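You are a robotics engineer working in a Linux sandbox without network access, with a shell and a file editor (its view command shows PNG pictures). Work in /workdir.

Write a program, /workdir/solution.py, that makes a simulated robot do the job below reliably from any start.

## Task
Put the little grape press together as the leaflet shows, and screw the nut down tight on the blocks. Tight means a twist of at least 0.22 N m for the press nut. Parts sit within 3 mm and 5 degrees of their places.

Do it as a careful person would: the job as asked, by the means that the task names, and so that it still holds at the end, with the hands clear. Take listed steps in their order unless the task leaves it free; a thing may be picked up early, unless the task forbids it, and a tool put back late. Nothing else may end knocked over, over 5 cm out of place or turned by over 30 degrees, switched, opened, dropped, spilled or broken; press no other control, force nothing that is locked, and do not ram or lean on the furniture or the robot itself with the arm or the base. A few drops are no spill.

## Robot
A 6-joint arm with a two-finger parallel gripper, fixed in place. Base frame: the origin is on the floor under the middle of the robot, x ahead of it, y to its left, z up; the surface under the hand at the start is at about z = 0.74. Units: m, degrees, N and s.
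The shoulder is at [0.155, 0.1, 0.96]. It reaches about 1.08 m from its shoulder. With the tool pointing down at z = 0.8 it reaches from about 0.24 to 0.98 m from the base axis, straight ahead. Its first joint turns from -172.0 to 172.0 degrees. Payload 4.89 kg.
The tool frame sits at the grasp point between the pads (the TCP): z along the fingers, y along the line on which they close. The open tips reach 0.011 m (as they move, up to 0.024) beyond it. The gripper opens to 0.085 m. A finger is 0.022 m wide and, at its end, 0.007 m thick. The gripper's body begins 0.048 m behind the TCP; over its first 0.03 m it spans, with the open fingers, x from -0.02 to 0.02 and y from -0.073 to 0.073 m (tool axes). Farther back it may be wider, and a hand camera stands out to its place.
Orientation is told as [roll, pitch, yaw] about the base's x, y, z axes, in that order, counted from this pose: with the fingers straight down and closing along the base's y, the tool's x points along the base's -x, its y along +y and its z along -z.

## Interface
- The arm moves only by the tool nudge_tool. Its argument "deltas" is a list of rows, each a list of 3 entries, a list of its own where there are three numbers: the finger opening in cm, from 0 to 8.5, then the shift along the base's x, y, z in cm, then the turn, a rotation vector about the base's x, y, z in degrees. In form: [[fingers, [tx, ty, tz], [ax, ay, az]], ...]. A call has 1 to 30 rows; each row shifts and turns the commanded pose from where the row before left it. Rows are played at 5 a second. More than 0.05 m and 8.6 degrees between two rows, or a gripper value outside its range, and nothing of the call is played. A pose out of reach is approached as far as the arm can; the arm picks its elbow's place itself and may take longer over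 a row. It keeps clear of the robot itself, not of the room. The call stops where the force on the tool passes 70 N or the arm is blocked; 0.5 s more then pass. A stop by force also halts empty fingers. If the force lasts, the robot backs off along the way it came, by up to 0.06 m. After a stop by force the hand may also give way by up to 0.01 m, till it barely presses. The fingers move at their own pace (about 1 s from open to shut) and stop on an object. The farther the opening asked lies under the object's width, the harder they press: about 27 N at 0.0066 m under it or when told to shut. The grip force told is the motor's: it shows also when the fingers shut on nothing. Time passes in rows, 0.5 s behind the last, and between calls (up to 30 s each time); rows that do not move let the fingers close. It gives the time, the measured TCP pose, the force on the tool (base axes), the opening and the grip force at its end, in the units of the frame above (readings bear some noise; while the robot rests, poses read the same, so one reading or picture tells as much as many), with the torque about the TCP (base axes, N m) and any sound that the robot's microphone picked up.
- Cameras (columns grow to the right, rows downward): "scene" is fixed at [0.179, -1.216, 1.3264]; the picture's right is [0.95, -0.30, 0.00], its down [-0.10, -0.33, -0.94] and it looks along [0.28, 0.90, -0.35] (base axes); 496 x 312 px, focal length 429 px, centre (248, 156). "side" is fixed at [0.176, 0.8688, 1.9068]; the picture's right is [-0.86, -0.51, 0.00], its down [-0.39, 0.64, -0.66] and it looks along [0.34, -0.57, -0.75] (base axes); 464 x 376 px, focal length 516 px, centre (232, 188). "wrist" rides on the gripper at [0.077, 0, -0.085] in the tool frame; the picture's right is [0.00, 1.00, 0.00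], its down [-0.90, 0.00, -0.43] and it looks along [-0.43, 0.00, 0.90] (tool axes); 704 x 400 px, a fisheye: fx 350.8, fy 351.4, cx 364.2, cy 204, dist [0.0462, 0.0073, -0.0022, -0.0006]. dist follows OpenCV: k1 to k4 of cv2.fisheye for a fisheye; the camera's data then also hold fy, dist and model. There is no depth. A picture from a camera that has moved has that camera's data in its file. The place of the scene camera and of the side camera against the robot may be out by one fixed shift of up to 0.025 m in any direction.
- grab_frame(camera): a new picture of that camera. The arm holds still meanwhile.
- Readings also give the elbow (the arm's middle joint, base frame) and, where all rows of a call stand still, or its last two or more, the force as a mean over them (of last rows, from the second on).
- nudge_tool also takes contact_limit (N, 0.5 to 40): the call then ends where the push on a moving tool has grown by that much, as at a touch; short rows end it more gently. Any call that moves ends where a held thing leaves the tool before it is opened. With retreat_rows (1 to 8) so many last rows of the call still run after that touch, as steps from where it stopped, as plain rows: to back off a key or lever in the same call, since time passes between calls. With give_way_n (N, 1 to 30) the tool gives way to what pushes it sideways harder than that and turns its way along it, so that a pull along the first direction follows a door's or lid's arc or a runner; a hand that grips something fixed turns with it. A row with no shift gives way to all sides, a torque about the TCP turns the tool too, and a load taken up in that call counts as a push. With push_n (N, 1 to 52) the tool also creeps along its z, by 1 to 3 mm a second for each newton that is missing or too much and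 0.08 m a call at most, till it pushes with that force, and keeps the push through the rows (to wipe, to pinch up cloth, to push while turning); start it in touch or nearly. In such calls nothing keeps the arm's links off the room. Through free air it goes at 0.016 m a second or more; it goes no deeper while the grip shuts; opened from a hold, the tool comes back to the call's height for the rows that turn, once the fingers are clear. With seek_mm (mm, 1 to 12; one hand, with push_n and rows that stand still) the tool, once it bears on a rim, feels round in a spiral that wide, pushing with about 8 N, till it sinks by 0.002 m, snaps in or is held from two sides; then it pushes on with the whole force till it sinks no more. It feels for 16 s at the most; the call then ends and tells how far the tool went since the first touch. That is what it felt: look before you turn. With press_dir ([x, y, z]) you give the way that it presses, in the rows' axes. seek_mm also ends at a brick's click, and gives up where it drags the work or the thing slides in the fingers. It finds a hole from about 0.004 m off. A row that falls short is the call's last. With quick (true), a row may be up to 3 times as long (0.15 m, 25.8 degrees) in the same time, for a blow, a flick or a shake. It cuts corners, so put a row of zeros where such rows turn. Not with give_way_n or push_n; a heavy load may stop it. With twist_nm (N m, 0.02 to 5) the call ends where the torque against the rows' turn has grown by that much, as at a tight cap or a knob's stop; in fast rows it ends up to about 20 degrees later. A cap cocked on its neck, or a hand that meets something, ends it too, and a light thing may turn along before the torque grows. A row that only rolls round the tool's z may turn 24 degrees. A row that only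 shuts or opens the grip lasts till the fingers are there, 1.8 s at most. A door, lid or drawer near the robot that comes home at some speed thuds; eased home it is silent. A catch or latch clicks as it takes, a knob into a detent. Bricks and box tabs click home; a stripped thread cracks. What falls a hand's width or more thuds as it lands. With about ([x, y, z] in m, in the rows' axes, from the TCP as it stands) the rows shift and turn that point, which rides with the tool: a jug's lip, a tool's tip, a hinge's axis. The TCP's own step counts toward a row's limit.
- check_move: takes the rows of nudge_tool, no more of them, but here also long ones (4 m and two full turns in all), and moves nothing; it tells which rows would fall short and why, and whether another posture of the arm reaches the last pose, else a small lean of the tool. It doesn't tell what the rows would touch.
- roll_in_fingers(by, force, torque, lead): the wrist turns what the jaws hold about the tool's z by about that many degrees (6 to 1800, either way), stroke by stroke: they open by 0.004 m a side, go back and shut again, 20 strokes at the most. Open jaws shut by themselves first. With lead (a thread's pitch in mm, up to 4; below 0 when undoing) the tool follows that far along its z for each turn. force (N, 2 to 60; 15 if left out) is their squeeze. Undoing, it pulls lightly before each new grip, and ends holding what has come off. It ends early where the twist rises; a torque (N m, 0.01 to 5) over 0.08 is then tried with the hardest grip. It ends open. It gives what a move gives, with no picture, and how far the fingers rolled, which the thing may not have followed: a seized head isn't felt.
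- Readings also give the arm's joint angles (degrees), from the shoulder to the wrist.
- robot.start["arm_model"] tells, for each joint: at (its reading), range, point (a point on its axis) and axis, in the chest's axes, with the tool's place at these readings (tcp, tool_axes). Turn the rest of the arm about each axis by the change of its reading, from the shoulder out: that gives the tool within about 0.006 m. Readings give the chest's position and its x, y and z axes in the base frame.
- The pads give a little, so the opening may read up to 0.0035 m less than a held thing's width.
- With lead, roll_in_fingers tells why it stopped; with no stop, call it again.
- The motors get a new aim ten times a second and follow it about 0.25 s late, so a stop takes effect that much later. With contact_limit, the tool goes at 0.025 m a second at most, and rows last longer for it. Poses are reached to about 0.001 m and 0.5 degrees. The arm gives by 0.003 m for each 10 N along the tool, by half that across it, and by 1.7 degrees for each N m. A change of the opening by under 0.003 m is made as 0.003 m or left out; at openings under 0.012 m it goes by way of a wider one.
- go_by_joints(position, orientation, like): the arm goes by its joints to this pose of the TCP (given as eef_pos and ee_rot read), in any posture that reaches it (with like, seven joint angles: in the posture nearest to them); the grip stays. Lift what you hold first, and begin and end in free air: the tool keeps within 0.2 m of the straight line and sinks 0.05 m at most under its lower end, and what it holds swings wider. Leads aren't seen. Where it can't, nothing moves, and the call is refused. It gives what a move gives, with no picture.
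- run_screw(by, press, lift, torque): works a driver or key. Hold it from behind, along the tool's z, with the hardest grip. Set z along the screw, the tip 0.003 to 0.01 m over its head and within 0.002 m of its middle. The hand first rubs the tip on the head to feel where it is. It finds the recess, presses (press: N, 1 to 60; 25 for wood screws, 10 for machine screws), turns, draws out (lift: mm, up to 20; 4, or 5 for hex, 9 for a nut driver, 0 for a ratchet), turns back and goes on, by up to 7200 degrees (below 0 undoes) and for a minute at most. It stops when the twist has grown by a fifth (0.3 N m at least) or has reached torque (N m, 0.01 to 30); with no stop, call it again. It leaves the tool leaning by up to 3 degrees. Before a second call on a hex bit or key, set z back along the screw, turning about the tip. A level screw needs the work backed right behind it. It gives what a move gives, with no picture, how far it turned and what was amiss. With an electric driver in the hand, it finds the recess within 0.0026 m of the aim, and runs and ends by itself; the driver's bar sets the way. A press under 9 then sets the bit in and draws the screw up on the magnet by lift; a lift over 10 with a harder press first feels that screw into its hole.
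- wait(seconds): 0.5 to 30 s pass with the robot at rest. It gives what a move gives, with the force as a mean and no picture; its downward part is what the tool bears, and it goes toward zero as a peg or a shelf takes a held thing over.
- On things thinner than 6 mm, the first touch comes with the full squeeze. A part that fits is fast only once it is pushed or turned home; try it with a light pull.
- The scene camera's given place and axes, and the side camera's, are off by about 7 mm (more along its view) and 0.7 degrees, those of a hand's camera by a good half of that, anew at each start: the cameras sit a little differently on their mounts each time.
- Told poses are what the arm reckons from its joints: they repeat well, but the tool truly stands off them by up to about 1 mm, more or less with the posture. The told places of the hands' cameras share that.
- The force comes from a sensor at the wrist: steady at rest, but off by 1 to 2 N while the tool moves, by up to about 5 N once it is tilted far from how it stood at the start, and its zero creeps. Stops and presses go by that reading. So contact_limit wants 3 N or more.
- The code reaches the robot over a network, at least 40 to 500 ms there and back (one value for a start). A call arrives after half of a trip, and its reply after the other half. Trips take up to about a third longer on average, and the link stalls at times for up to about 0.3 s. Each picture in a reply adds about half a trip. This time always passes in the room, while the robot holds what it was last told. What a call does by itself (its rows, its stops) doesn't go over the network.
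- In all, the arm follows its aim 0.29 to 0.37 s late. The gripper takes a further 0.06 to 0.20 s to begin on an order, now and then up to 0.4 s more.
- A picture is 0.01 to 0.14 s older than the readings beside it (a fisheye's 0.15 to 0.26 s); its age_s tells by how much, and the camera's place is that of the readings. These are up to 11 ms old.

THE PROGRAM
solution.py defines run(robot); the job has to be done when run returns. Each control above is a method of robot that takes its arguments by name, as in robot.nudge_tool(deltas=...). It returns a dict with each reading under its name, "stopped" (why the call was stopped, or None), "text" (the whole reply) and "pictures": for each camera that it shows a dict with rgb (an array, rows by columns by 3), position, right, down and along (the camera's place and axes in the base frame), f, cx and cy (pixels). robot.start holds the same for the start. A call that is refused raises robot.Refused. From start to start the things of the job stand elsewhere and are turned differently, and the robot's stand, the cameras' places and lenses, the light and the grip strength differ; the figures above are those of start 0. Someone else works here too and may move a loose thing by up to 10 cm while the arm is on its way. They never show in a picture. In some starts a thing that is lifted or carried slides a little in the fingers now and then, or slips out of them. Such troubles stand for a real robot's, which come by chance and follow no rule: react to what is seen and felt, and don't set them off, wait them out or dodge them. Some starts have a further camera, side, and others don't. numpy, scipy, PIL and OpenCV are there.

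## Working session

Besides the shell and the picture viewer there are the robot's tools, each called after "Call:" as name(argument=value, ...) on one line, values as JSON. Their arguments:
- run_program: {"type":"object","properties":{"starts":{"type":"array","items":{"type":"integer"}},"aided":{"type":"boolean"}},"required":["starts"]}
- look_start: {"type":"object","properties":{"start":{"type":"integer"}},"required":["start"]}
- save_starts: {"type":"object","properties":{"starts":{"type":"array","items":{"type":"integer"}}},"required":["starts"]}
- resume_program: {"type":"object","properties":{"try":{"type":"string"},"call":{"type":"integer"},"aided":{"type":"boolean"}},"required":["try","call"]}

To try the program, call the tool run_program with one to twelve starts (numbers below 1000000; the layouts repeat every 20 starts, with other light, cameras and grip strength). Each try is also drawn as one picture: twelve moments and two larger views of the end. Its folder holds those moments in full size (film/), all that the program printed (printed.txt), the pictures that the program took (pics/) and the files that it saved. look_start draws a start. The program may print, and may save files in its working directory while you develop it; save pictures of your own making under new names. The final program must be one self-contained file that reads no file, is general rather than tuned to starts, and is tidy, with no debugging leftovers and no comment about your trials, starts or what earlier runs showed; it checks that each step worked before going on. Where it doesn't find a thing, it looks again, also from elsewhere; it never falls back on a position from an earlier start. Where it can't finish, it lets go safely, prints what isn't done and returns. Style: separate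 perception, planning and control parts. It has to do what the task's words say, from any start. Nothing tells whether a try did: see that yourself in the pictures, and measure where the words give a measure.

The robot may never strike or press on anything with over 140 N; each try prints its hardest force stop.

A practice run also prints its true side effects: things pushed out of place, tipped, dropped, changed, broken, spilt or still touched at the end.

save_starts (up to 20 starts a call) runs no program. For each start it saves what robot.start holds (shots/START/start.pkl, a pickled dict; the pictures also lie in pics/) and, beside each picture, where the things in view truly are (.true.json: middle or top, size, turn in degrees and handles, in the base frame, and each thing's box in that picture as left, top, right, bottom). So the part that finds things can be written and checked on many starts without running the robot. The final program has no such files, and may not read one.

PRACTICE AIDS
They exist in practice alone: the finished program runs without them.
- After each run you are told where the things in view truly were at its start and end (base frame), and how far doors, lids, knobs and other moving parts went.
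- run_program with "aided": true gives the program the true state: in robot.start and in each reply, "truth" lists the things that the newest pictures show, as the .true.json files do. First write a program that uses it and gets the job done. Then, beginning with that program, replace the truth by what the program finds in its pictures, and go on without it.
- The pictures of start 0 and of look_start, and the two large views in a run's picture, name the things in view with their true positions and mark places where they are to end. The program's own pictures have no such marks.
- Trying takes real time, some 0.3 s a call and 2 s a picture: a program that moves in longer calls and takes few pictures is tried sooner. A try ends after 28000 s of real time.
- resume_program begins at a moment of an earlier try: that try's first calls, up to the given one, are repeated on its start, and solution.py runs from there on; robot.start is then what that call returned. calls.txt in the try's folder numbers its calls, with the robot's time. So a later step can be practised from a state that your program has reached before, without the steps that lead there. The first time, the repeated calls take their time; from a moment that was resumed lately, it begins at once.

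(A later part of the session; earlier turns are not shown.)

```bash
cd /workdir && sed -n 1,330p src/c_perception.py
```

```text
# ======================================================================================
# Perception
# ======================================================================================

def ramp(values, low, high):
    return np.clip((values - low) / (high - low), 0.0, 1.0)


def sample(image, pixels, interpolation=cv2.INTER_LINEAR):
    """Look up an image at an array of pixels; outside it reads zero."""
    flat = pixels.reshape(-1, 2).astype(np.float32)
    grid = np.resize(flat, (-(-len(flat) // 1024), 1024, 2))
    values = cv2.remap(image, grid, None, interpolation).reshape(-1, *image.shape[2:])
    return values[:len(flat)].reshape(*pixels.shape[:-1], *image.shape[2:])


class Optics:
    """What is learnt about a camera: how it really sits on its mount, and its colour cast."""

    def __init__(self):
        self.offset, self.grey = np.eye(4), np.zeros(2, np.float32)


class View:
    """One picture. For the wrist camera, the opening tells where the fingers hide it."""

    def __init__(self, picture, optics, opening=None):
        axes = np.array([picture[name] for name in ("right", "down", "along")]).T
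        self.told = shift(*picture["position"])
        self.told[:3, :3] = Rotation.from_matrix(axes).as_matrix()
        self.picture, self.optics, self.opening = picture, optics, opening
        self.focal = np.array([picture["f"], picture.get("fy", picture["f"])])
        self.centre = np.array([picture["cx"], picture["cy"]])
        self.distortion = np.array(picture["dist"]) if picture.get("model") == "fisheye" else None
        self.rgb = np.asarray(picture["rgb"])
        self.size = np.array(self.rgb.shape[1::-1])
        self._likenesses, self._edge_fields = {}, {}

    @property
    def pose(self):
        return self.told @ self.optics.offset

    @property
    def eye(self):
        return self.pose[:3, 3]

    @property
    def tool(self):
        return self.told @ inverse(CAMERA_ON_TOOL)

    @property
    def hand(self):
        return [] if self.opening is None else [hand_at(self.tool, self.opening)]

    def _bend(self, angle):
        if self.distortion is None:
            return np.tan(np.minimum(angle, 1.4))
        return angle * np.polyval([*self.distortion[::-1], 1.0], np.minimum(angle, 1.4) ** 2)

    def project(self, points, pose=None):
        local = apply(inverse(self.pose if pose is None else pose), points)
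        aside = np.hypot(local[..., 0], local[..., 1]) + 1e-12
        scale = self._bend(np.arctan2(aside, local[..., 2])) / aside
        return local[..., :2] * scale[..., None] * self.focal + self.centre

    def rays(self, pixels):
        flat = (pixels - self.centre) / self.focal
        aside, table = np.linalg.norm(flat, axis=-1) + 1e-12, np.linspace(0, 1.4, 600)
        angle = np.interp(aside, self._bend(table), table)
        local = np.concatenate([flat * (np.sin(angle) / aside)[..., None], np.cos(angle)[..., None]], -1)
        return local @ self.pose[:3, :3].T

    def shows(self, pixels, margin=2.0):
        return np.all((pixels > margin) & (pixels < self.size - 1 - margin), axis=-1)

    def image(self):
        return cv2.GaussianBlur(self.rgb.astype(np.float32), (0, 0), 0.6)

    def clear(self):
        """One where the hand hides nothing, zero elsewhere."""
        columns, rows = np.meshgrid(*(np.arange(1.5, size, 4) for size in self.size))
        rays = self.rays(np.stack([columns, rows], -1).reshape(-1, 2))
        free = np.isinf(cast(self.hand, self.eye, rays, mm(2))[0]).reshape(rows.shape)
        return cv2.resize(free.astype(np.float32), tuple(self.size))

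    @property
    def chroma(self):
        """The logarithms of red over green and of green over blue."""
        levels = np.log(cv2.GaussianBlur(self.image, (0, 0), 0.6) + 6.0)
        return levels[..., :2] - levels[..., 1:]

    def _likeness(self, colour):
        redness, yellowness = np.moveaxis(self.chroma - self.optics.grey, -1, 0)
        reddish = ramp(redness - 1.6 * yellowness, -0.1, 0.15)
        if colour == RED:
            likeness = reddish * ramp(redness, 0.15, 0.35)
        else:
            warmth = (yellowness + 0.5 * redness) * (0.85 + 0.35 * ramp(self.image[..., 0], 130, 220))
            likeness = (1 - reddish) * ramp(warmth, 0.15, 0.31) * ramp(redness, -0.03, 0.05)
        return ((2 * likeness - 1) * self.clear).astype(np.float32)

    def likeness(self, colour):
        """From -1 to 1, how much each pixel has that colour; zero where the hand is."""
        key = colour, *self.optics.grey
        if key not in self._likenesses:
            self._likenesses[key] = self._likeness(colour)
        return self._likenesses[key]

    def edge_field(self, blur):
        """How strongly edges run each way: the two traceless parts of the structure tensor."""
        if blur not in self._edge_fields:
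            across, down = (cv2.Sobel(self.image, cv2.CV_32F, *order, scale=0.125) for order in ((1, 0), (0, 1)))
            xx, yy, xy = (across * across).sum(2), (down * down).sum(2), (across * down).sum(2)
            field = np.dstack([xx - yy, 2 * xy]) / (xx + yy + 60.0)[..., None]
            self._edge_fields[blur] = cv2.GaussianBlur(field, (0, 0), blur)
        return self._edge_fields[blur]


# ---- Finding things by their colour and outline ----------------------------------------

def square_grid(centre, half, step, z):
    line = np.arange(-half, half + 1) * step
    x, y = np.meshgrid(centre[0] + line, centre[1] + line)
    return np.stack([x, y, np.full(x.shape, z)], -1)


def mosaic(views, images, grid):
    """Blend one image of each view on a level grid, favouring the views from straight above."""
    total, weights = 0.0, 1e-9
    for view, image in zip(views, images):
        pixels = view.project(grid)
        weight = sample(view.clear, pixels) * unit(view.eye - grid)[..., 2] ** 6
        total, weights = total + weight * sample(image, pixels), weights + weight
    return (total / weights).astype(np.float32)


def learn_grey(views, centre):
    """Take the colour cast from the bare table, which is most of what lies round the press."""
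    grid = square_grid(centre, 30, 0.01, centre[2]).reshape(-1, 3)
    grid = grid[np.linalg.norm(grid - centre, axis=1) > 0.14]
    found = [sample(view.chroma, view.project(grid))[sample(view.clear, view.project(grid)) > 0.9] for view in views]
    found = np.vstack(found)
    grey = np.percentile(found, 35, axis=0)
    for _ in range(5):
        grey = found[np.linalg.norm(found - grey, axis=1) < 0.06].mean(0)
    views[0].optics.grey = grey.astype(np.float32)


def reddest_spot(view, base, level):
    """Where, within the arm's reach, a view shows the largest red thing; None if there is none."""
    grid = square_grid(base, 100, 0.01, level)
    redness = ndimage.gaussian_filter(np.maximum(sample(view.likeness(RED), view.project(grid)), 0), 6)
    redness *= np.abs(np.linalg.norm(grid[..., :2] - base, axis=-1) - 0.65) < 0.35
    return grid.reshape(-1, 3)[redness.argmax()] if redness.max() > 0.3 else None


def find_leaflet(views, centre, facing):
    """The leaflet, from the white bar that its lower margin makes on the table; it faces the robot."""
    step, half = mm(4), 62
    grid = square_grid(centre, 190, step, centre[2])
    brightness = [view.image.min(2) / np.median(view.image.min(2)[view.clear > 0.9]) for view in views]
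    picture = mosaic(views, brightness, grid)
    picture = np.clip(picture / np.percentile(picture[np.linalg.norm(grid - centre, axis=-1) < 0.25], 80), 0.92, 1.5)
    best = (0.03, None)
    for yaw in facing - 90 + np.arange(-70, 71, 2):
        x, y = np.moveaxis(apply(turn("z", -yaw), square_grid((0, 0), half, step, 0))[..., :2] / MM, -1, 0)
        zones = [(abs(x) < 210) & (y > 2) & (y < 16), (abs(x) < 210) & (y < -2) & (y > -20),
                 (abs(x - 232) < 10) & (abs(y - 8) < 12), (abs(x + 232) < 10) & (abs(y - 8) < 12)]
        inside, *round_it = (cv2.filter2D(picture, -1, (zone / zone.sum()).astype(np.float32)) for zone in zones)
        score = (np.mean(round_it, 0) + np.max(round_it, 0)) / -2 + inside
        score[np.linalg.norm(grid - centre, axis=-1) > 0.5] = 0
        if score.max() > best[0]:
            best = score.max(), Thing(LEAFLET, upright(*grid.reshape(-1, 3)[score.argmax()], yaw))
    return best[1]


def cell_size(shape):
    return mm(2.0) if shape.ball[1] < mm(90) else mm(3.0)


def outline_kernel(shape, pose, eye):
    """The shape's outline on the level through its middle: positive inside, negative on a band round it."""
    step, middle = cell_size(shape), apply(pose, shape.ball[0])
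    half = int(1.3 * shape.ball[1] / step) + 5

    def shadow(points):
        points = apply(pose, points)
        points = eye + (points - eye) * ((middle[2] - eye[2]) / (points[:, 2] - eye[2]))[:, None]
        cells = np.clip(np.round((points[:, :2] - middle[:2]) / step).astype(int) + half, 0, 2 * half)
        mask = np.zeros((2 * half + 1, 2 * half + 1), np.uint8)
        mask[cells[:, 1], cells[:, 0]] = 1
        return cv2.morphologyEx(mask, cv2.MORPH_CLOSE, np.ones((3, 3), np.uint8))

    inside, whole = shadow(shape.skin(step, shape.colour)), shadow(shape.skin(step))
    band = cv2.dilate(whole, cv2.getStructuringElement(cv2.MORPH_ELLIPSE, (9, 9))) - whole
    return (inside / inside.sum() - band / band.sum()).astype(np.float32) / 2


def best_views(views, point, radius, count):
    """The views that show the surroundings of a point whole, near and from above."""
    ring = point + radius * np.array([(0, 0, 0), (1, 0, 0), (-1, 0, 0), (0, 1, 0), (0, -1, 0)])
    ranked = []
    for view in views:
        sight, shown = view.eye - point, sample(view.clear, view.project(ring)).mean()
        if shown > 0.7:
            ranked.append((shown ** 4 * unit(sight)[2] ** 2 / np.linalg.norm(sight), len(ranked), view))
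    return [view for *_, view in sorted(ranked, reverse=True)[:count]]


def turned_on_spot(thing, degrees):
    return about(thing.middle, turn("z", degrees)) @ thing.pose


def match_outline(views, guess, spread, turns=range(0, 360, 10)):
    """Shift and turn a thing on the table till its outline fits best; gives it with its score, 1 at most."""
    shape, step = guess.shape, cell_size(guess.shape)
    views, slack = best_views(views, guess.middle, 0.6 * shape.ball[1], 3), int(spread / step)
    best, flats = (guess, 0.0), None
    for degrees in turns if views else ():
        pose = turned_on_spot(guess, degrees)
        kernels = [outline_kernel(shape, pose, view.eye) for view in views]
        if flats is None:
            grid = square_grid(guess.middle, len(kernels[0]) // 2 + slack, step, guess.middle[2])
            flats = [sample(view.likeness(shape.colour), view.project(grid)) for view in views]
        scores = np.mean([cv2.matchTemplate(flat, kernel, cv2.TM_CCORR) for flat, kernel in zip(flats, kernels)], 0)
        if scores.max() > best[1]:
            row, column = np.array(np.unravel_index(scores.argmax(), scores.shape)) - slack
            best = Thing(shape, shift(column * step, row * step) @ pose), float(scores.max())
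    return best


def find_outlines(views, model, centre, radius, count, known=()):
    """The likeliest free places, within a radius, for things that rest like the model: (thing, score) pairs."""
    shape, step = model.shape, cell_size(model.shape)
    grid = square_grid(centre, int((radius + shape.ball[1]) / step), step, model.middle[2])
    above = model.middle + (0, 0, 1.0)
    kernel = np.mean([outline_kernel(shape, turned_on_spot(model, angle), above) for angle in range(0, 360, 30)], 0)
    picture = mosaic(views, [(view.likeness(shape.colour) + 1) * view.clear for view in views], grid)
    promise = cv2.filter2D(picture, -1, kernel) * (np.linalg.norm(grid[..., :2] - centre[:2], axis=-1) < radius)
    peaks = (promise == ndimage.maximum_filter(promise, int(mm(36) / step))) & (promise > 0.1)
    spots = grid[peaks][np.argsort(-promise[peaks])]
    guesses = (Thing(shape, shift(*(spot - model.middle)) @ model.pose) for spot in spots)
    guesses = (guess for guess in guesses if not any(thing.distance([guess.middle])[0] < mm(12) for thing in known))
    return [match_outline(views, guess, mm(24)) for guess in itertools.islice(guesses, count)]


def overlap(first, second):
    """Whether one thing reaches well into the other."""
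    if np.linalg.norm(first.middle - second.middle) > first.shape.ball[1] + second.shape.ball[1]:
        return False
    core = apply(first.pose, first.shape.layer(mm(-20), mm(-3), 160))
    return max(second.depth(first.skin(mm(6))).max(), second.depth(core).max() + mm(3)) > mm(3.5)


def pick_distinct(matches, wanted, known, least=0.55):
    """The best matches that do not share a place, as many of each shape as are wanted."""
    found = []
    for thing, score in sorted(matches, key=lambda match: -match[1]):
        missing = wanted.count(thing.shape) > sum(other.shape is thing.shape for other in found)
        if score > least and missing and not any(overlap(thing, other) for other in found + known):
            found.append(thing)
    return found


# ---- Measuring a thing by its edges -----------------------------------------------------

def freedom(x=0.0, y=0.0, z=0.0, roll=0.0, pitch=0.0, yaw=0.0):
    """How far a pose may be off along and about the axes of a frame, given in mm and degrees."""
    return np.concatenate([np.array([x, y, z]) * MM, np.radians([roll, pitch, yaw])]) + 1e-7


def displaced(thing, frame, step):
    return Thing(thing.shape, frame @ twist(step) @ inverse(frame) @ thing.pose)


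BESIDE = 2.5  # pixels from an edge at which the colour on either side of it is read


def edges_in_view(view, thing, others, margin):
    """The thing's edge points that the view shows.

    Gives them in its frame and as pixels, their normals in the picture, and which of their sides are its wood.
    """
    local, tangents = thing.shape.edges(apply(inverse(thing.pose), view.eye))
    points, tangents = apply(thing.pose, local), tangents @ thing.pose[:3, :3].T
    pixels, rays = view.project(points), unit(points - view.eye)
    distance = np.linalg.norm(points - view.eye, axis=1)
    shown = view.shows(pixels, margin + 2) & (np.linalg.norm(np.cross(rays, tangents), axis=1) > 0.25)
    shown &= cast([thing], view.eye, rays, mm(-0.5))[0] > distance
    shown &= cast(others, view.eye, rays, mm(-0.2))[0] > distance - mm(1)
    shown &= cast(others, view.eye, rays, mm(0.8))[0] > distance - mm(12)
    shown &= cast(view.hand, view.eye, rays, mm(0.5))[0] > distance
    along = unit(view.project(points + 1e-4 * tangents) - pixels)[shown]
    pixels, normals = pixels[shown], np.stack([-along[:, 1], along[:, 0]], 1)
    wooden = [cast([thing], view.eye, view.rays(pixels + way * BESIDE * normals))[1] == WOOD for way in (-1, 1)]
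    return local[shown], pixels, normals, wooden


def plausibility(view, pixels, normals, wooden):
    """Near 1 where edges have wood on the sides where they should, and small elsewhere; points go along axis -2."""
    weight = np.ones(pixels.shape[:-1])
    for way, side in zip((-1, 1), wooden):
        if side.any():
            likeness = sample(view.likeness(WOOD), pixels + way * BESIDE * normals)
            weight = np.minimum(weight, np.where(side, 0.15 + 0.85 * ramp(likeness, -0.9, 0.0), 1.0))
    return weight


def match_edges(view, thing, others, reach):
    """Look across each shown edge point, up to so many pixels, for the edge in the picture."""
    local, pixels, normals, wooden = edges_in_view(view, thing, others, reach)
    if not len(local):
        return local, pixels, normals, 0
    offsets = np.arange(-reach - 1, reach + 1.01, 0.5)
    across = pixels + offsets[:, None, None] * normals
    along = np.stack([normals[:, 1], -normals[:, 0]], 1)
    profile = np.mean([sample(view.image, across + aside * along, cv2.INTER_CUBIC) for aside in (-1.5, 0, 1.5)], 0)
    slope = np.linalg.norm(profile[2:] - profile[:-2], axis=2)
    before, here, after, offsets = slope[:-2], slope[1:-1], slope[2:], offsets[2:-2]
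    strength = here * plausibility(view, across[2:-2], normals, wooden) ** 2
    merit = ((here > before) & (here >= after) & (strength > 4)) * np.sqrt(strength)
    merit *= np.exp(-(offsets / reach) ** 2)[:, None]
    found = np.flatnonzero(merit.max(0) > 0)
    peak = merit[:, found].argmax(0)
    before, here, after = before[peak, found], here[peak, found], after[peak, found]
    offset = offsets[peak] + 0.25 * (before - after) / (before - 2 * here + after - 1e-9)
```

```bash
cd /workdir && sed -n 331,620p src/c_perception.py
```

```text
    return local[found], pixels[found] + offset[:, None] * normals[found], normals[found], len(local)


def least_misfit(misfit, spread, start, tolerance, worth):
    """Robust Gauss-Newton steps on a misfit in pixels, held near zero by each unknown's spread.

    Neighbouring points share their errors, so all of them count for no more than `worth` points.
    """
    step = start.copy()
    for _ in range(3):
        residual = misfit(step)
        slopes = np.stack([(misfit(step + 1e-6 * axis) - residual) / 1e-6 if free > 1e-6 else 0 * residual
                           for axis, free in zip(np.eye(len(step)), spread)], 1)
        weighted = slopes.T / (1 + (residual / tolerance) ** 2) ** 1.5 * min(1.0, worth / max(len(residual), 1))
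        step -= np.linalg.solve(weighted @ slopes + np.diag(spread ** -2.0), weighted @ residual + step / spread ** 2)
    return step


def edge_merit(view, poses, edges, blur):
    """For each of many poses, how well the edge points lie on edges of the picture: 1 at most."""
    local, _, normals, wooden = edges
    some = slice(None, None, len(local) // 250 + 1)
    pixels, (x, y) = view.project(apply_each(poses, local[some])), normals[some].T
    field = sample(view.edge_field(blur), pixels)
    along = field[..., 0] * (x * x - y * y) + field[..., 1] * 2 * x * y
    return (along * plausibility(view, pixels, normals[some], [side[some] for side in wooden])).mean(1)


def lock_on(views, thing, others, frame, spread, tries):
    """Try many poses, ever closer round the best few, for the one whose edges lie best on those in the pictures."""
    shown = [(view, edges_in_view(view, thing, others, 0)) for view in views]
    shown = [(view, edges) for view, edges in shown if len(edges[0]) > 10]
    random, best = np.random.default_rng(0), np.zeros((8, 6))
    for narrowing, blur in ((1.0, 2.4), (0.35, 1.6), (0.12, 1.1), (0.05, 0.8)):
        steps = best[:, None] + narrowing * spread * random.normal(size=(len(best), tries // len(best), 6))
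        steps[:, 0] = best
        poses = frame @ twist(steps.reshape(-1, 6)) @ inverse(frame) @ thing.pose
        merit = sum(edge_merit(view, poses, edges, blur) for view, edges in shown) / max(len(shown), 1)
        merit = (merit - 0.002 * ((steps.reshape(-1, 6) / spread) ** 2).sum(1)).reshape(len(best), -1)
        best = steps[np.arange(len(best)), merit.argmax(1)]
    return best[merit.max(1).argmax()]


def measure(views, thing, others, spread, frame=None, tries=400):
    """Fit a thing's edges to the pictures, with the freedom given in a frame (else level, at its middle).

    Gives the thing as fitted and the share of its shown edge points that have an edge under them.
    """
    frame = upright(*thing.middle, yaw_of(thing.pose)) if frame is None else frame
    step = lock_on(views, thing, others, frame, spread, tries) if tries else np.zeros(6)
    for reach in (4, 3, 2, 2):
        matches = [match_edges(view, displaced(thing, frame, step), others, reach) for view in views]

        def misfit(step):
            pose = displaced(thing, frame, step).pose
            return np.concatenate([((view.project(apply(pose, local)) - pixels) * normals).sum(1)
                                   for view, (local, pixels, normals, _) in zip(views, matches)])

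        step = least_misfit(misfit, spread, step, reach / 5, 150 * len(views))
    support = np.sum(np.abs(misfit(step)) < 0.8) / max(sum(match[3] for match in matches), 30)
    return displaced(thing, frame, step), float(support)


def find_press(view, spot):
    """The press near a spot, or None. Its slots give its turn but for ninths, and its rib tells which."""
    matches = find_outlines([view], Thing(PRESS, shift(0, 0, spot[2])), spot, 0.2, 2)
    press, score = max(matches, key=lambda match: match[1], default=(None, 0.0))
    if score < 0.6:
        return None
    press = measure([view], press, [], freedom(2.5, 2.5, 4, yaw=14))[0]
    ninths = (Thing(PRESS, press.pose @ turn("z", angle)) for angle in range(0, 360, 40))
    press, support = max((measure([view], ninth, [], freedom(1, 1, 2, yaw=1), tries=0) for ninth in ninths),
                         key=lambda fit: fit[1])
    return press if support > 0.5 else None


def adjust_camera(views, press, seen, pads=None):
    """Fit the camera's offset and the press's pose to the edges of the things as seen in each view."""
    optics, frame = views[0].optics, press.pose
    spread = np.concatenate([freedom(20, 20, 5, 0, 0, 10), freedom(4, 4, 4, 0.5, 0.5, 0.5)])
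    step = np.concatenate([np.zeros(6), untwist(optics.offset)])
    for reach in (3, 2):
        matches = [match_edges(view, thing, [], reach) for view, thing in zip(views, seen)]

        def misfit(step):
            pose, offset = displaced(press, frame, step[:6]).pose, twist(step[6:])
            return np.concatenate([
                ((view.project(apply(view.tool if thing.shape is pads else pose, local), view.told @ offset) - pixels)
                 * normals).sum(1) for view, thing, (local, pixels, normals, _) in zip(views, seen, matches)])

        for tolerance in (8.0, 2.0, 0.5):
            step = least_misfit(misfit, spread, step, tolerance, 500 * len(views))
        optics.offset, fitted = twist(step[6:]), displaced(press, frame, step[:6])
        seen = [Thing(pads, view.tool) if thing.shape is pads else fitted for view, thing in zip(views, seen)]
    return fitted, float(np.sum(np.abs(misfit(step)) < 0.8) / max(sum(match[3] for match in matches), 30))


def calibrate(views, others, press):
    """Find how the camera sits on the hand, from close views of the press and from the fingers in all views.

    Gives the press and the share of the edges that fit.
    """
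    seen = [measure([view], match_outline([view], press, mm(15), [0])[0], [], freedom(2, 2, 4, 0, 0, 3))[0]
            for view in views]
    press = adjust_camera(views, press, seen)[0]
    blurred = View(dict(views[0].picture, rgb=np.mean([view.rgb for view in views + others], 0)), views[0].optics)
    pads = Thing(make_pads(np.mean([view.opening for view in views + others])), blurred.tool)
    pads = measure([blurred], pads, [], freedom(2, 2, 3, 0.5, 0.5, 0.5), blurred.tool)[0]
    return adjust_camera(views + [blurred] * 2, press, [press] * len(views) + [pads] * 2, pads.shape)


def colour_agreement(view, thing, others):
    """How well the thing's colour fills its outline and ends there: 1 at best, None if it is not in view."""
    outline = view.project(thing.skin(mm(6)))
    low, high = np.maximum(outline.min(0) - 14, 0), np.minimum(outline.max(0) + 14, view.size - 1)
    pixels = np.stack(np.meshgrid(np.arange(low[0], high[0], 2), np.arange(low[1], high[1], 2)), -1).reshape(-1, 2)
    if len(pixels) < 50:
        return None
    rays = view.rays(pixels)
    depth, colour = cast([thing], view.eye, rays, mm(-1))
    rest = cast(others + view.hand, view.eye, rays, mm(1.5))[0]
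    inside = (depth < rest) & (colour == thing.shape.colour)
    band = np.isinf(cast([thing], view.eye, rays, mm(1))[0]) & np.isfinite(cast([thing], view.eye, rays, mm(7))[0])
    if inside.sum() < 25:
        return None
    likeness = sample(view.likeness(thing.shape.colour), pixels)
    spilt = np.sum((likeness + 1)[band & np.isinf(rest)]) / max(band.sum(), 1)
    return float(likeness[inside].mean() + 1 - spilt) / 2


def confidence(views, thing, others, support):
    """How sure it is that the thing is there: the support of its edges, lessened where its colour is not seen."""
    agreements = [colour_agreement(view, thing, others) for view in views]
    agreements = [agreement for agreement in agreements if agreement is not None]
    note("      confidence", thing.shape.name, support, np.array(agreements))
    return support * float(ramp(np.mean(agreements or [0.0]), 0.2, 0.55))


def recognise(views, part, others, slack):
    """Measure a part that should be within about so many mm of where it is thought to be; with the confidence."""
    tilt = 0.0 if np.abs(part.pose[2, :3]).max() > 1 - 1e-6 else 1.5
    yaw = 0.0 if part.shape is HOOP and not tilt else 1.3 * slack
    seen, support = measure(views, part, others, freedom(slack, slack, 1.0 + tilt, tilt, tilt, yaw))
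    return seen, confidence(views, seen, others, support)


def refind(views, base, riders, others):
    """The pose of the press or the rack, which may have been moved with the parts on it; None if it is not seen."""
    shape = Shape(base.shape.name)
    for thing in [base] + riders:
        shape.include(thing.shape, inverse(base.pose) @ thing.pose, edges=thing is base or thing.shape is STAVE)
    whole = Thing(shape, base.pose)
    seen, support = measure(views, whole, others, freedom(2, 2, 0.5, yaw=2))
    if support < 0.55:
        guess = match_outline(views, whole, mm(120), range(-48, 49, 6))[0]
        guesses = (Thing(shape, turned_on_spot(guess, angle)) for angle in range(-80, 81, 10))
        seen, support = max((measure(views, guess, others, freedom(3, 3, 0.5, yaw=4)) for guess in guesses),
                            key=lambda fit: fit[1])
    note("    refind", shape.name, support, err(inverse(base.pose) @ seen.pose))
    return seen.pose if support > 0.5 else None


def measure_nut(view, nut, press, others):
    """The nut on the spindle, with its support. Its handle is sought all round, but likeliest where it was."""
    guess = Thing(NUT, upright(*press.pose[:2, 3], nut.pose[2, 3], yaw_of(nut.pose)))
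    pose = measure([view], guess, others, freedom(0.7, 0.7, 1.5, yaw=3))[0].pose
    fits = [measure([view], Thing(HANDLE, pose @ turn("z", angle)), others, freedom(0.3, 0.3, 0.3, yaw=8))
            for angle in range(-80, 81, 20)]
    handle = max(fits, key=lambda fit: fit[1] - gap(fit[0].pose, pose)[1] / 600)[0]
    return measure([view], Thing(NUT, handle.pose), others, freedom(0.5, 0.5, 1.0, yaw=1), tries=0)


def measure_hold(view, part, others, width, slack, trust):
    """Measure a part between the fingers. It lies within about so many mm of where it was, or has slid.

    A slide goes downwards and swivels the part about the pads. It has to fit better by the trust, and the more so
    the less it is like that.
    """
    pads = view.tool @ shift(0, 0, tip_reach(width) - mm(8))
    frame = pads @ turn("y", np.degrees(np.arctan2(-pads[2, 0], -pads[2, 2])))
    sag = freedom(y=0.3, roll=1.5) if part.shape is HOOP else 0.0
    play = freedom(y=0.15, roll=0.1, yaw=0.2) + sag
    fits = [measure([view], part, others, slack * freedom(1, 0, 1.2, pitch=0.8) + play, frame, 400 * (slack > 0.5))]
    for size in (1, 2, 4):
        guess = Thing(part.shape, frame @ shift(0, 0, size * mm(2)) @ inverse(frame) @ part.pose)
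        spread = freedom(0.7, 0, 2 * size, pitch=2.5 * size) + play + (size - 1) * sag
        fits.append(measure([view], guess, others, spread, frame, 2400))
    shown = np.array([len(edges_in_view(view, fit, others, 0)[0]) for fit, _ in fits])
    slides = np.array([untwist(inverse(frame) @ fit.pose @ inverse(part.pose) @ frame) for fit, _ in fits])
    sideways, down, swivel = slides[:, 0] / MM, slides[:, 2] / MM, np.degrees(slides[:, 4])
    oddness = 0.02 * (np.abs(sideways) + np.maximum(-down, 0)) + 0.004 * (np.abs(down) + np.abs(swivel))
    merit = np.array([support for _, support in fits]) * shown / max(shown.max(), 1) - oddness
    merit[0] += trust
    return fits[merit.argmax()]


# ---- Finding a part that may lie any way, on anything ----------------------------------

class Evidence:
    """Cells round a spot: positive where the views agree on something unknown of a colour, negative where not."""

    STEP, LAYERS = mm(3), 73

    def __init__(self, views, colour, known, centre, radius):
        floor = square_grid(centre, int(radius / self.STEP), self.STEP, centre[2] - self.STEP / 2)
        self.corner = floor[0, 0]
        favour, against = np.zeros((2, self.LAYERS, *floor.shape[:2]), np.float32)
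        for view in views:
            columns, rows = np.meshgrid(*(np.arange(0.5, size, 2) for size in view.size))
            depth, met = cast(known, view.eye, view.rays(np.stack([columns, rows], -1).reshape(-1, 2)), mm(1))
            depth, explained = (cv2.resize(image.reshape(rows.shape).astype(np.float32), tuple(view.size))
                                for image in (np.minimum(depth, 9.0), met == colour))
            unexplained = np.dstack([np.minimum(view.likeness(colour), 1 - explained), depth])
            for layer in range(self.LAYERS):
                cells = floor + (0, 0, layer * self.STEP)
                seen = sample(unexplained, view.project(cells))
                vote = seen[..., 0] * (np.linalg.norm(cells - view.eye, axis=-1) < seen[..., 1])
                favour[layer] += np.maximum(vote, 0)
                against[layer] += np.maximum(-vote, 0)
        self.values = np.clip(favour / len(views) * (1 - np.minimum(against, 1)) - against / 2, -1, 1)
        self.values[0] = -1
        for thing in known:
            self.values[self._index(thing.skin(self.STEP))] = -1
        self.values[-1] = self.values[:, [0, -1]] = self.values[:, :, [0, -1]] = -0.5

    def _index(self, points):
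        index = np.round((points - self.corner) / self.STEP).astype(np.int32)
        return tuple(np.clip(index[..., 2 - axis], 0, size - 1) for axis, size in enumerate(self.values.shape))

    def score(self, shape, poses):
        """For each pose, how well the shape lies in the evidence and how little of it is left round the shape."""
        scores = []
        for some in np.array_split(poses, 1 + len(poses) // 500):
            inside = self.values[self._index(apply_each(some, shape.layer(mm(-20), mm(-1.5), 160)))]
            outside = self.values[self._index(apply_each(some, shape.layer(mm(3), mm(8), 120)))]
            scores.append(inside.mean(1) - 0.5 * np.maximum(outside, 0).mean(1))
        return np.concatenate(scores)

    def candidates(self, shape, count):
        """Well-scoring distinct poses, found by climbing some way from many random ones."""
        random, tries = np.random.default_rng(0), 24000
        weights = np.maximum(ndimage.uniform_filter(np.maximum(self.values, 0), 3).ravel(), 0).astype(float) ** 2 + 1e-9
        cells = np.unravel_index(random.choice(weights.size, tries, p=weights / weights.sum()), self.values.shape)
        spots = self.corner + self.STEP * np.stack(cells[::-1], 1)
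        poses = twist(np.outer(random.uniform(0, 2 * np.pi, tries), (0, 0, 0, 0, 0, 1)))
        poses = poses @ np.array(LIES[shape])[random.integers(len(LIES[shape]), size=tries)]
        poses[::2, :3, :3] = Rotation.random(tries // 2, random_state=0).as_matrix()
        core = shape.layer(mm(-20), mm(-1.5), 160)
        anchors = core[random.integers(len(core), size=tries)]
        poses[:, :3, 3] = spots - np.einsum("kij,kj->ki", poses[:, :3, :3], anchors)
        into, out = shift(*shape.ball[0]), shift(*-shape.ball[0])
        for keep, size in ((1000, 1.0), (1000, 0.7), (800, 0.5), (600, 0.3)):
            poses = poses[np.argsort(-self.score(shape, poses))[:keep]]
            steps = size * freedom(8, 8, 8, 8, 8, 8) * random.normal(size=(keep, 24, 6))
            steps[:, 0] = 0
            varied = poses[:, None] @ into @ twist(steps.reshape(-1, 6)).reshape(keep, -1, 4, 4) @ out
            poses = varied[np.arange(keep), self.score(shape, varied.reshape(-1, 4, 4)).reshape(keep, -1).argmax(1)]
        scores, found = self.score(shape, poses), []
        for k in np.argsort(-scores):
            skin = apply(poses[k], shape.skin(mm(12)))
            if len(found) < count and scores[k] > 0.02 and all(other.distance(skin).max() > mm(7) for other in found):
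                found.append(Thing(shape, poses[k]))
        return found


def settle(views, part, support, known):
    """Lay a part that is nearly level on its face, if it then fits about as well; gives it with its support."""
    axes = part.pose[:3, :3] * np.sign(part.pose[2, :3])
    axis = axes[:, axes[2].argmax()]
    if axis[2] > np.cos(np.radians(6)):
        lean = unit(np.cross(axis, (0, 0, 1))) * np.arccos(min(axis[2], 1.0))
        level = Thing(part.shape, about(part.middle, twist([0, 0, 0, *lean])) @ part.pose)
        level, level_support = measure(views, level, known, freedom(1.5, 1.5, 1.5, yaw=2))
        if level_support > support - 0.04:
            return level, level_support
    return part, support


def locate(views, shape, known, centre, radius, guesses):
    """A part of that shape near a spot on the table's level, however it lies, with the confidence; or (None, 0)."""
    things = Evidence(views, shape.colour, known, centre, radius).candidates(shape, 40)
    for keep in (12, 6, 6):
        fits = [measure(views, thing, known, freedom(3, 3, 3, 7, 7, 7), tries=640) for thing in things]
        fits = sorted(fits, key=lambda fit: -fit[1])[:keep]
        things = [thing for thing, _ in fits]
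    fits += [measure(views, guess, known, freedom(4, 1, 1, 1, 1, 1)) for guess in guesses]
    fits = [settle(views, *fit, known) for fit in fits if fit[1] > 0.3]
    fits = [fit for fit in fits if not any(overlap(fit[0], other) for other in known)]
    fits = [(thing, confidence(views, thing, known, support)) for thing, support in fits]
    return max(fits, key=lambda fit: fit[1], default=(None, 0.0))
```

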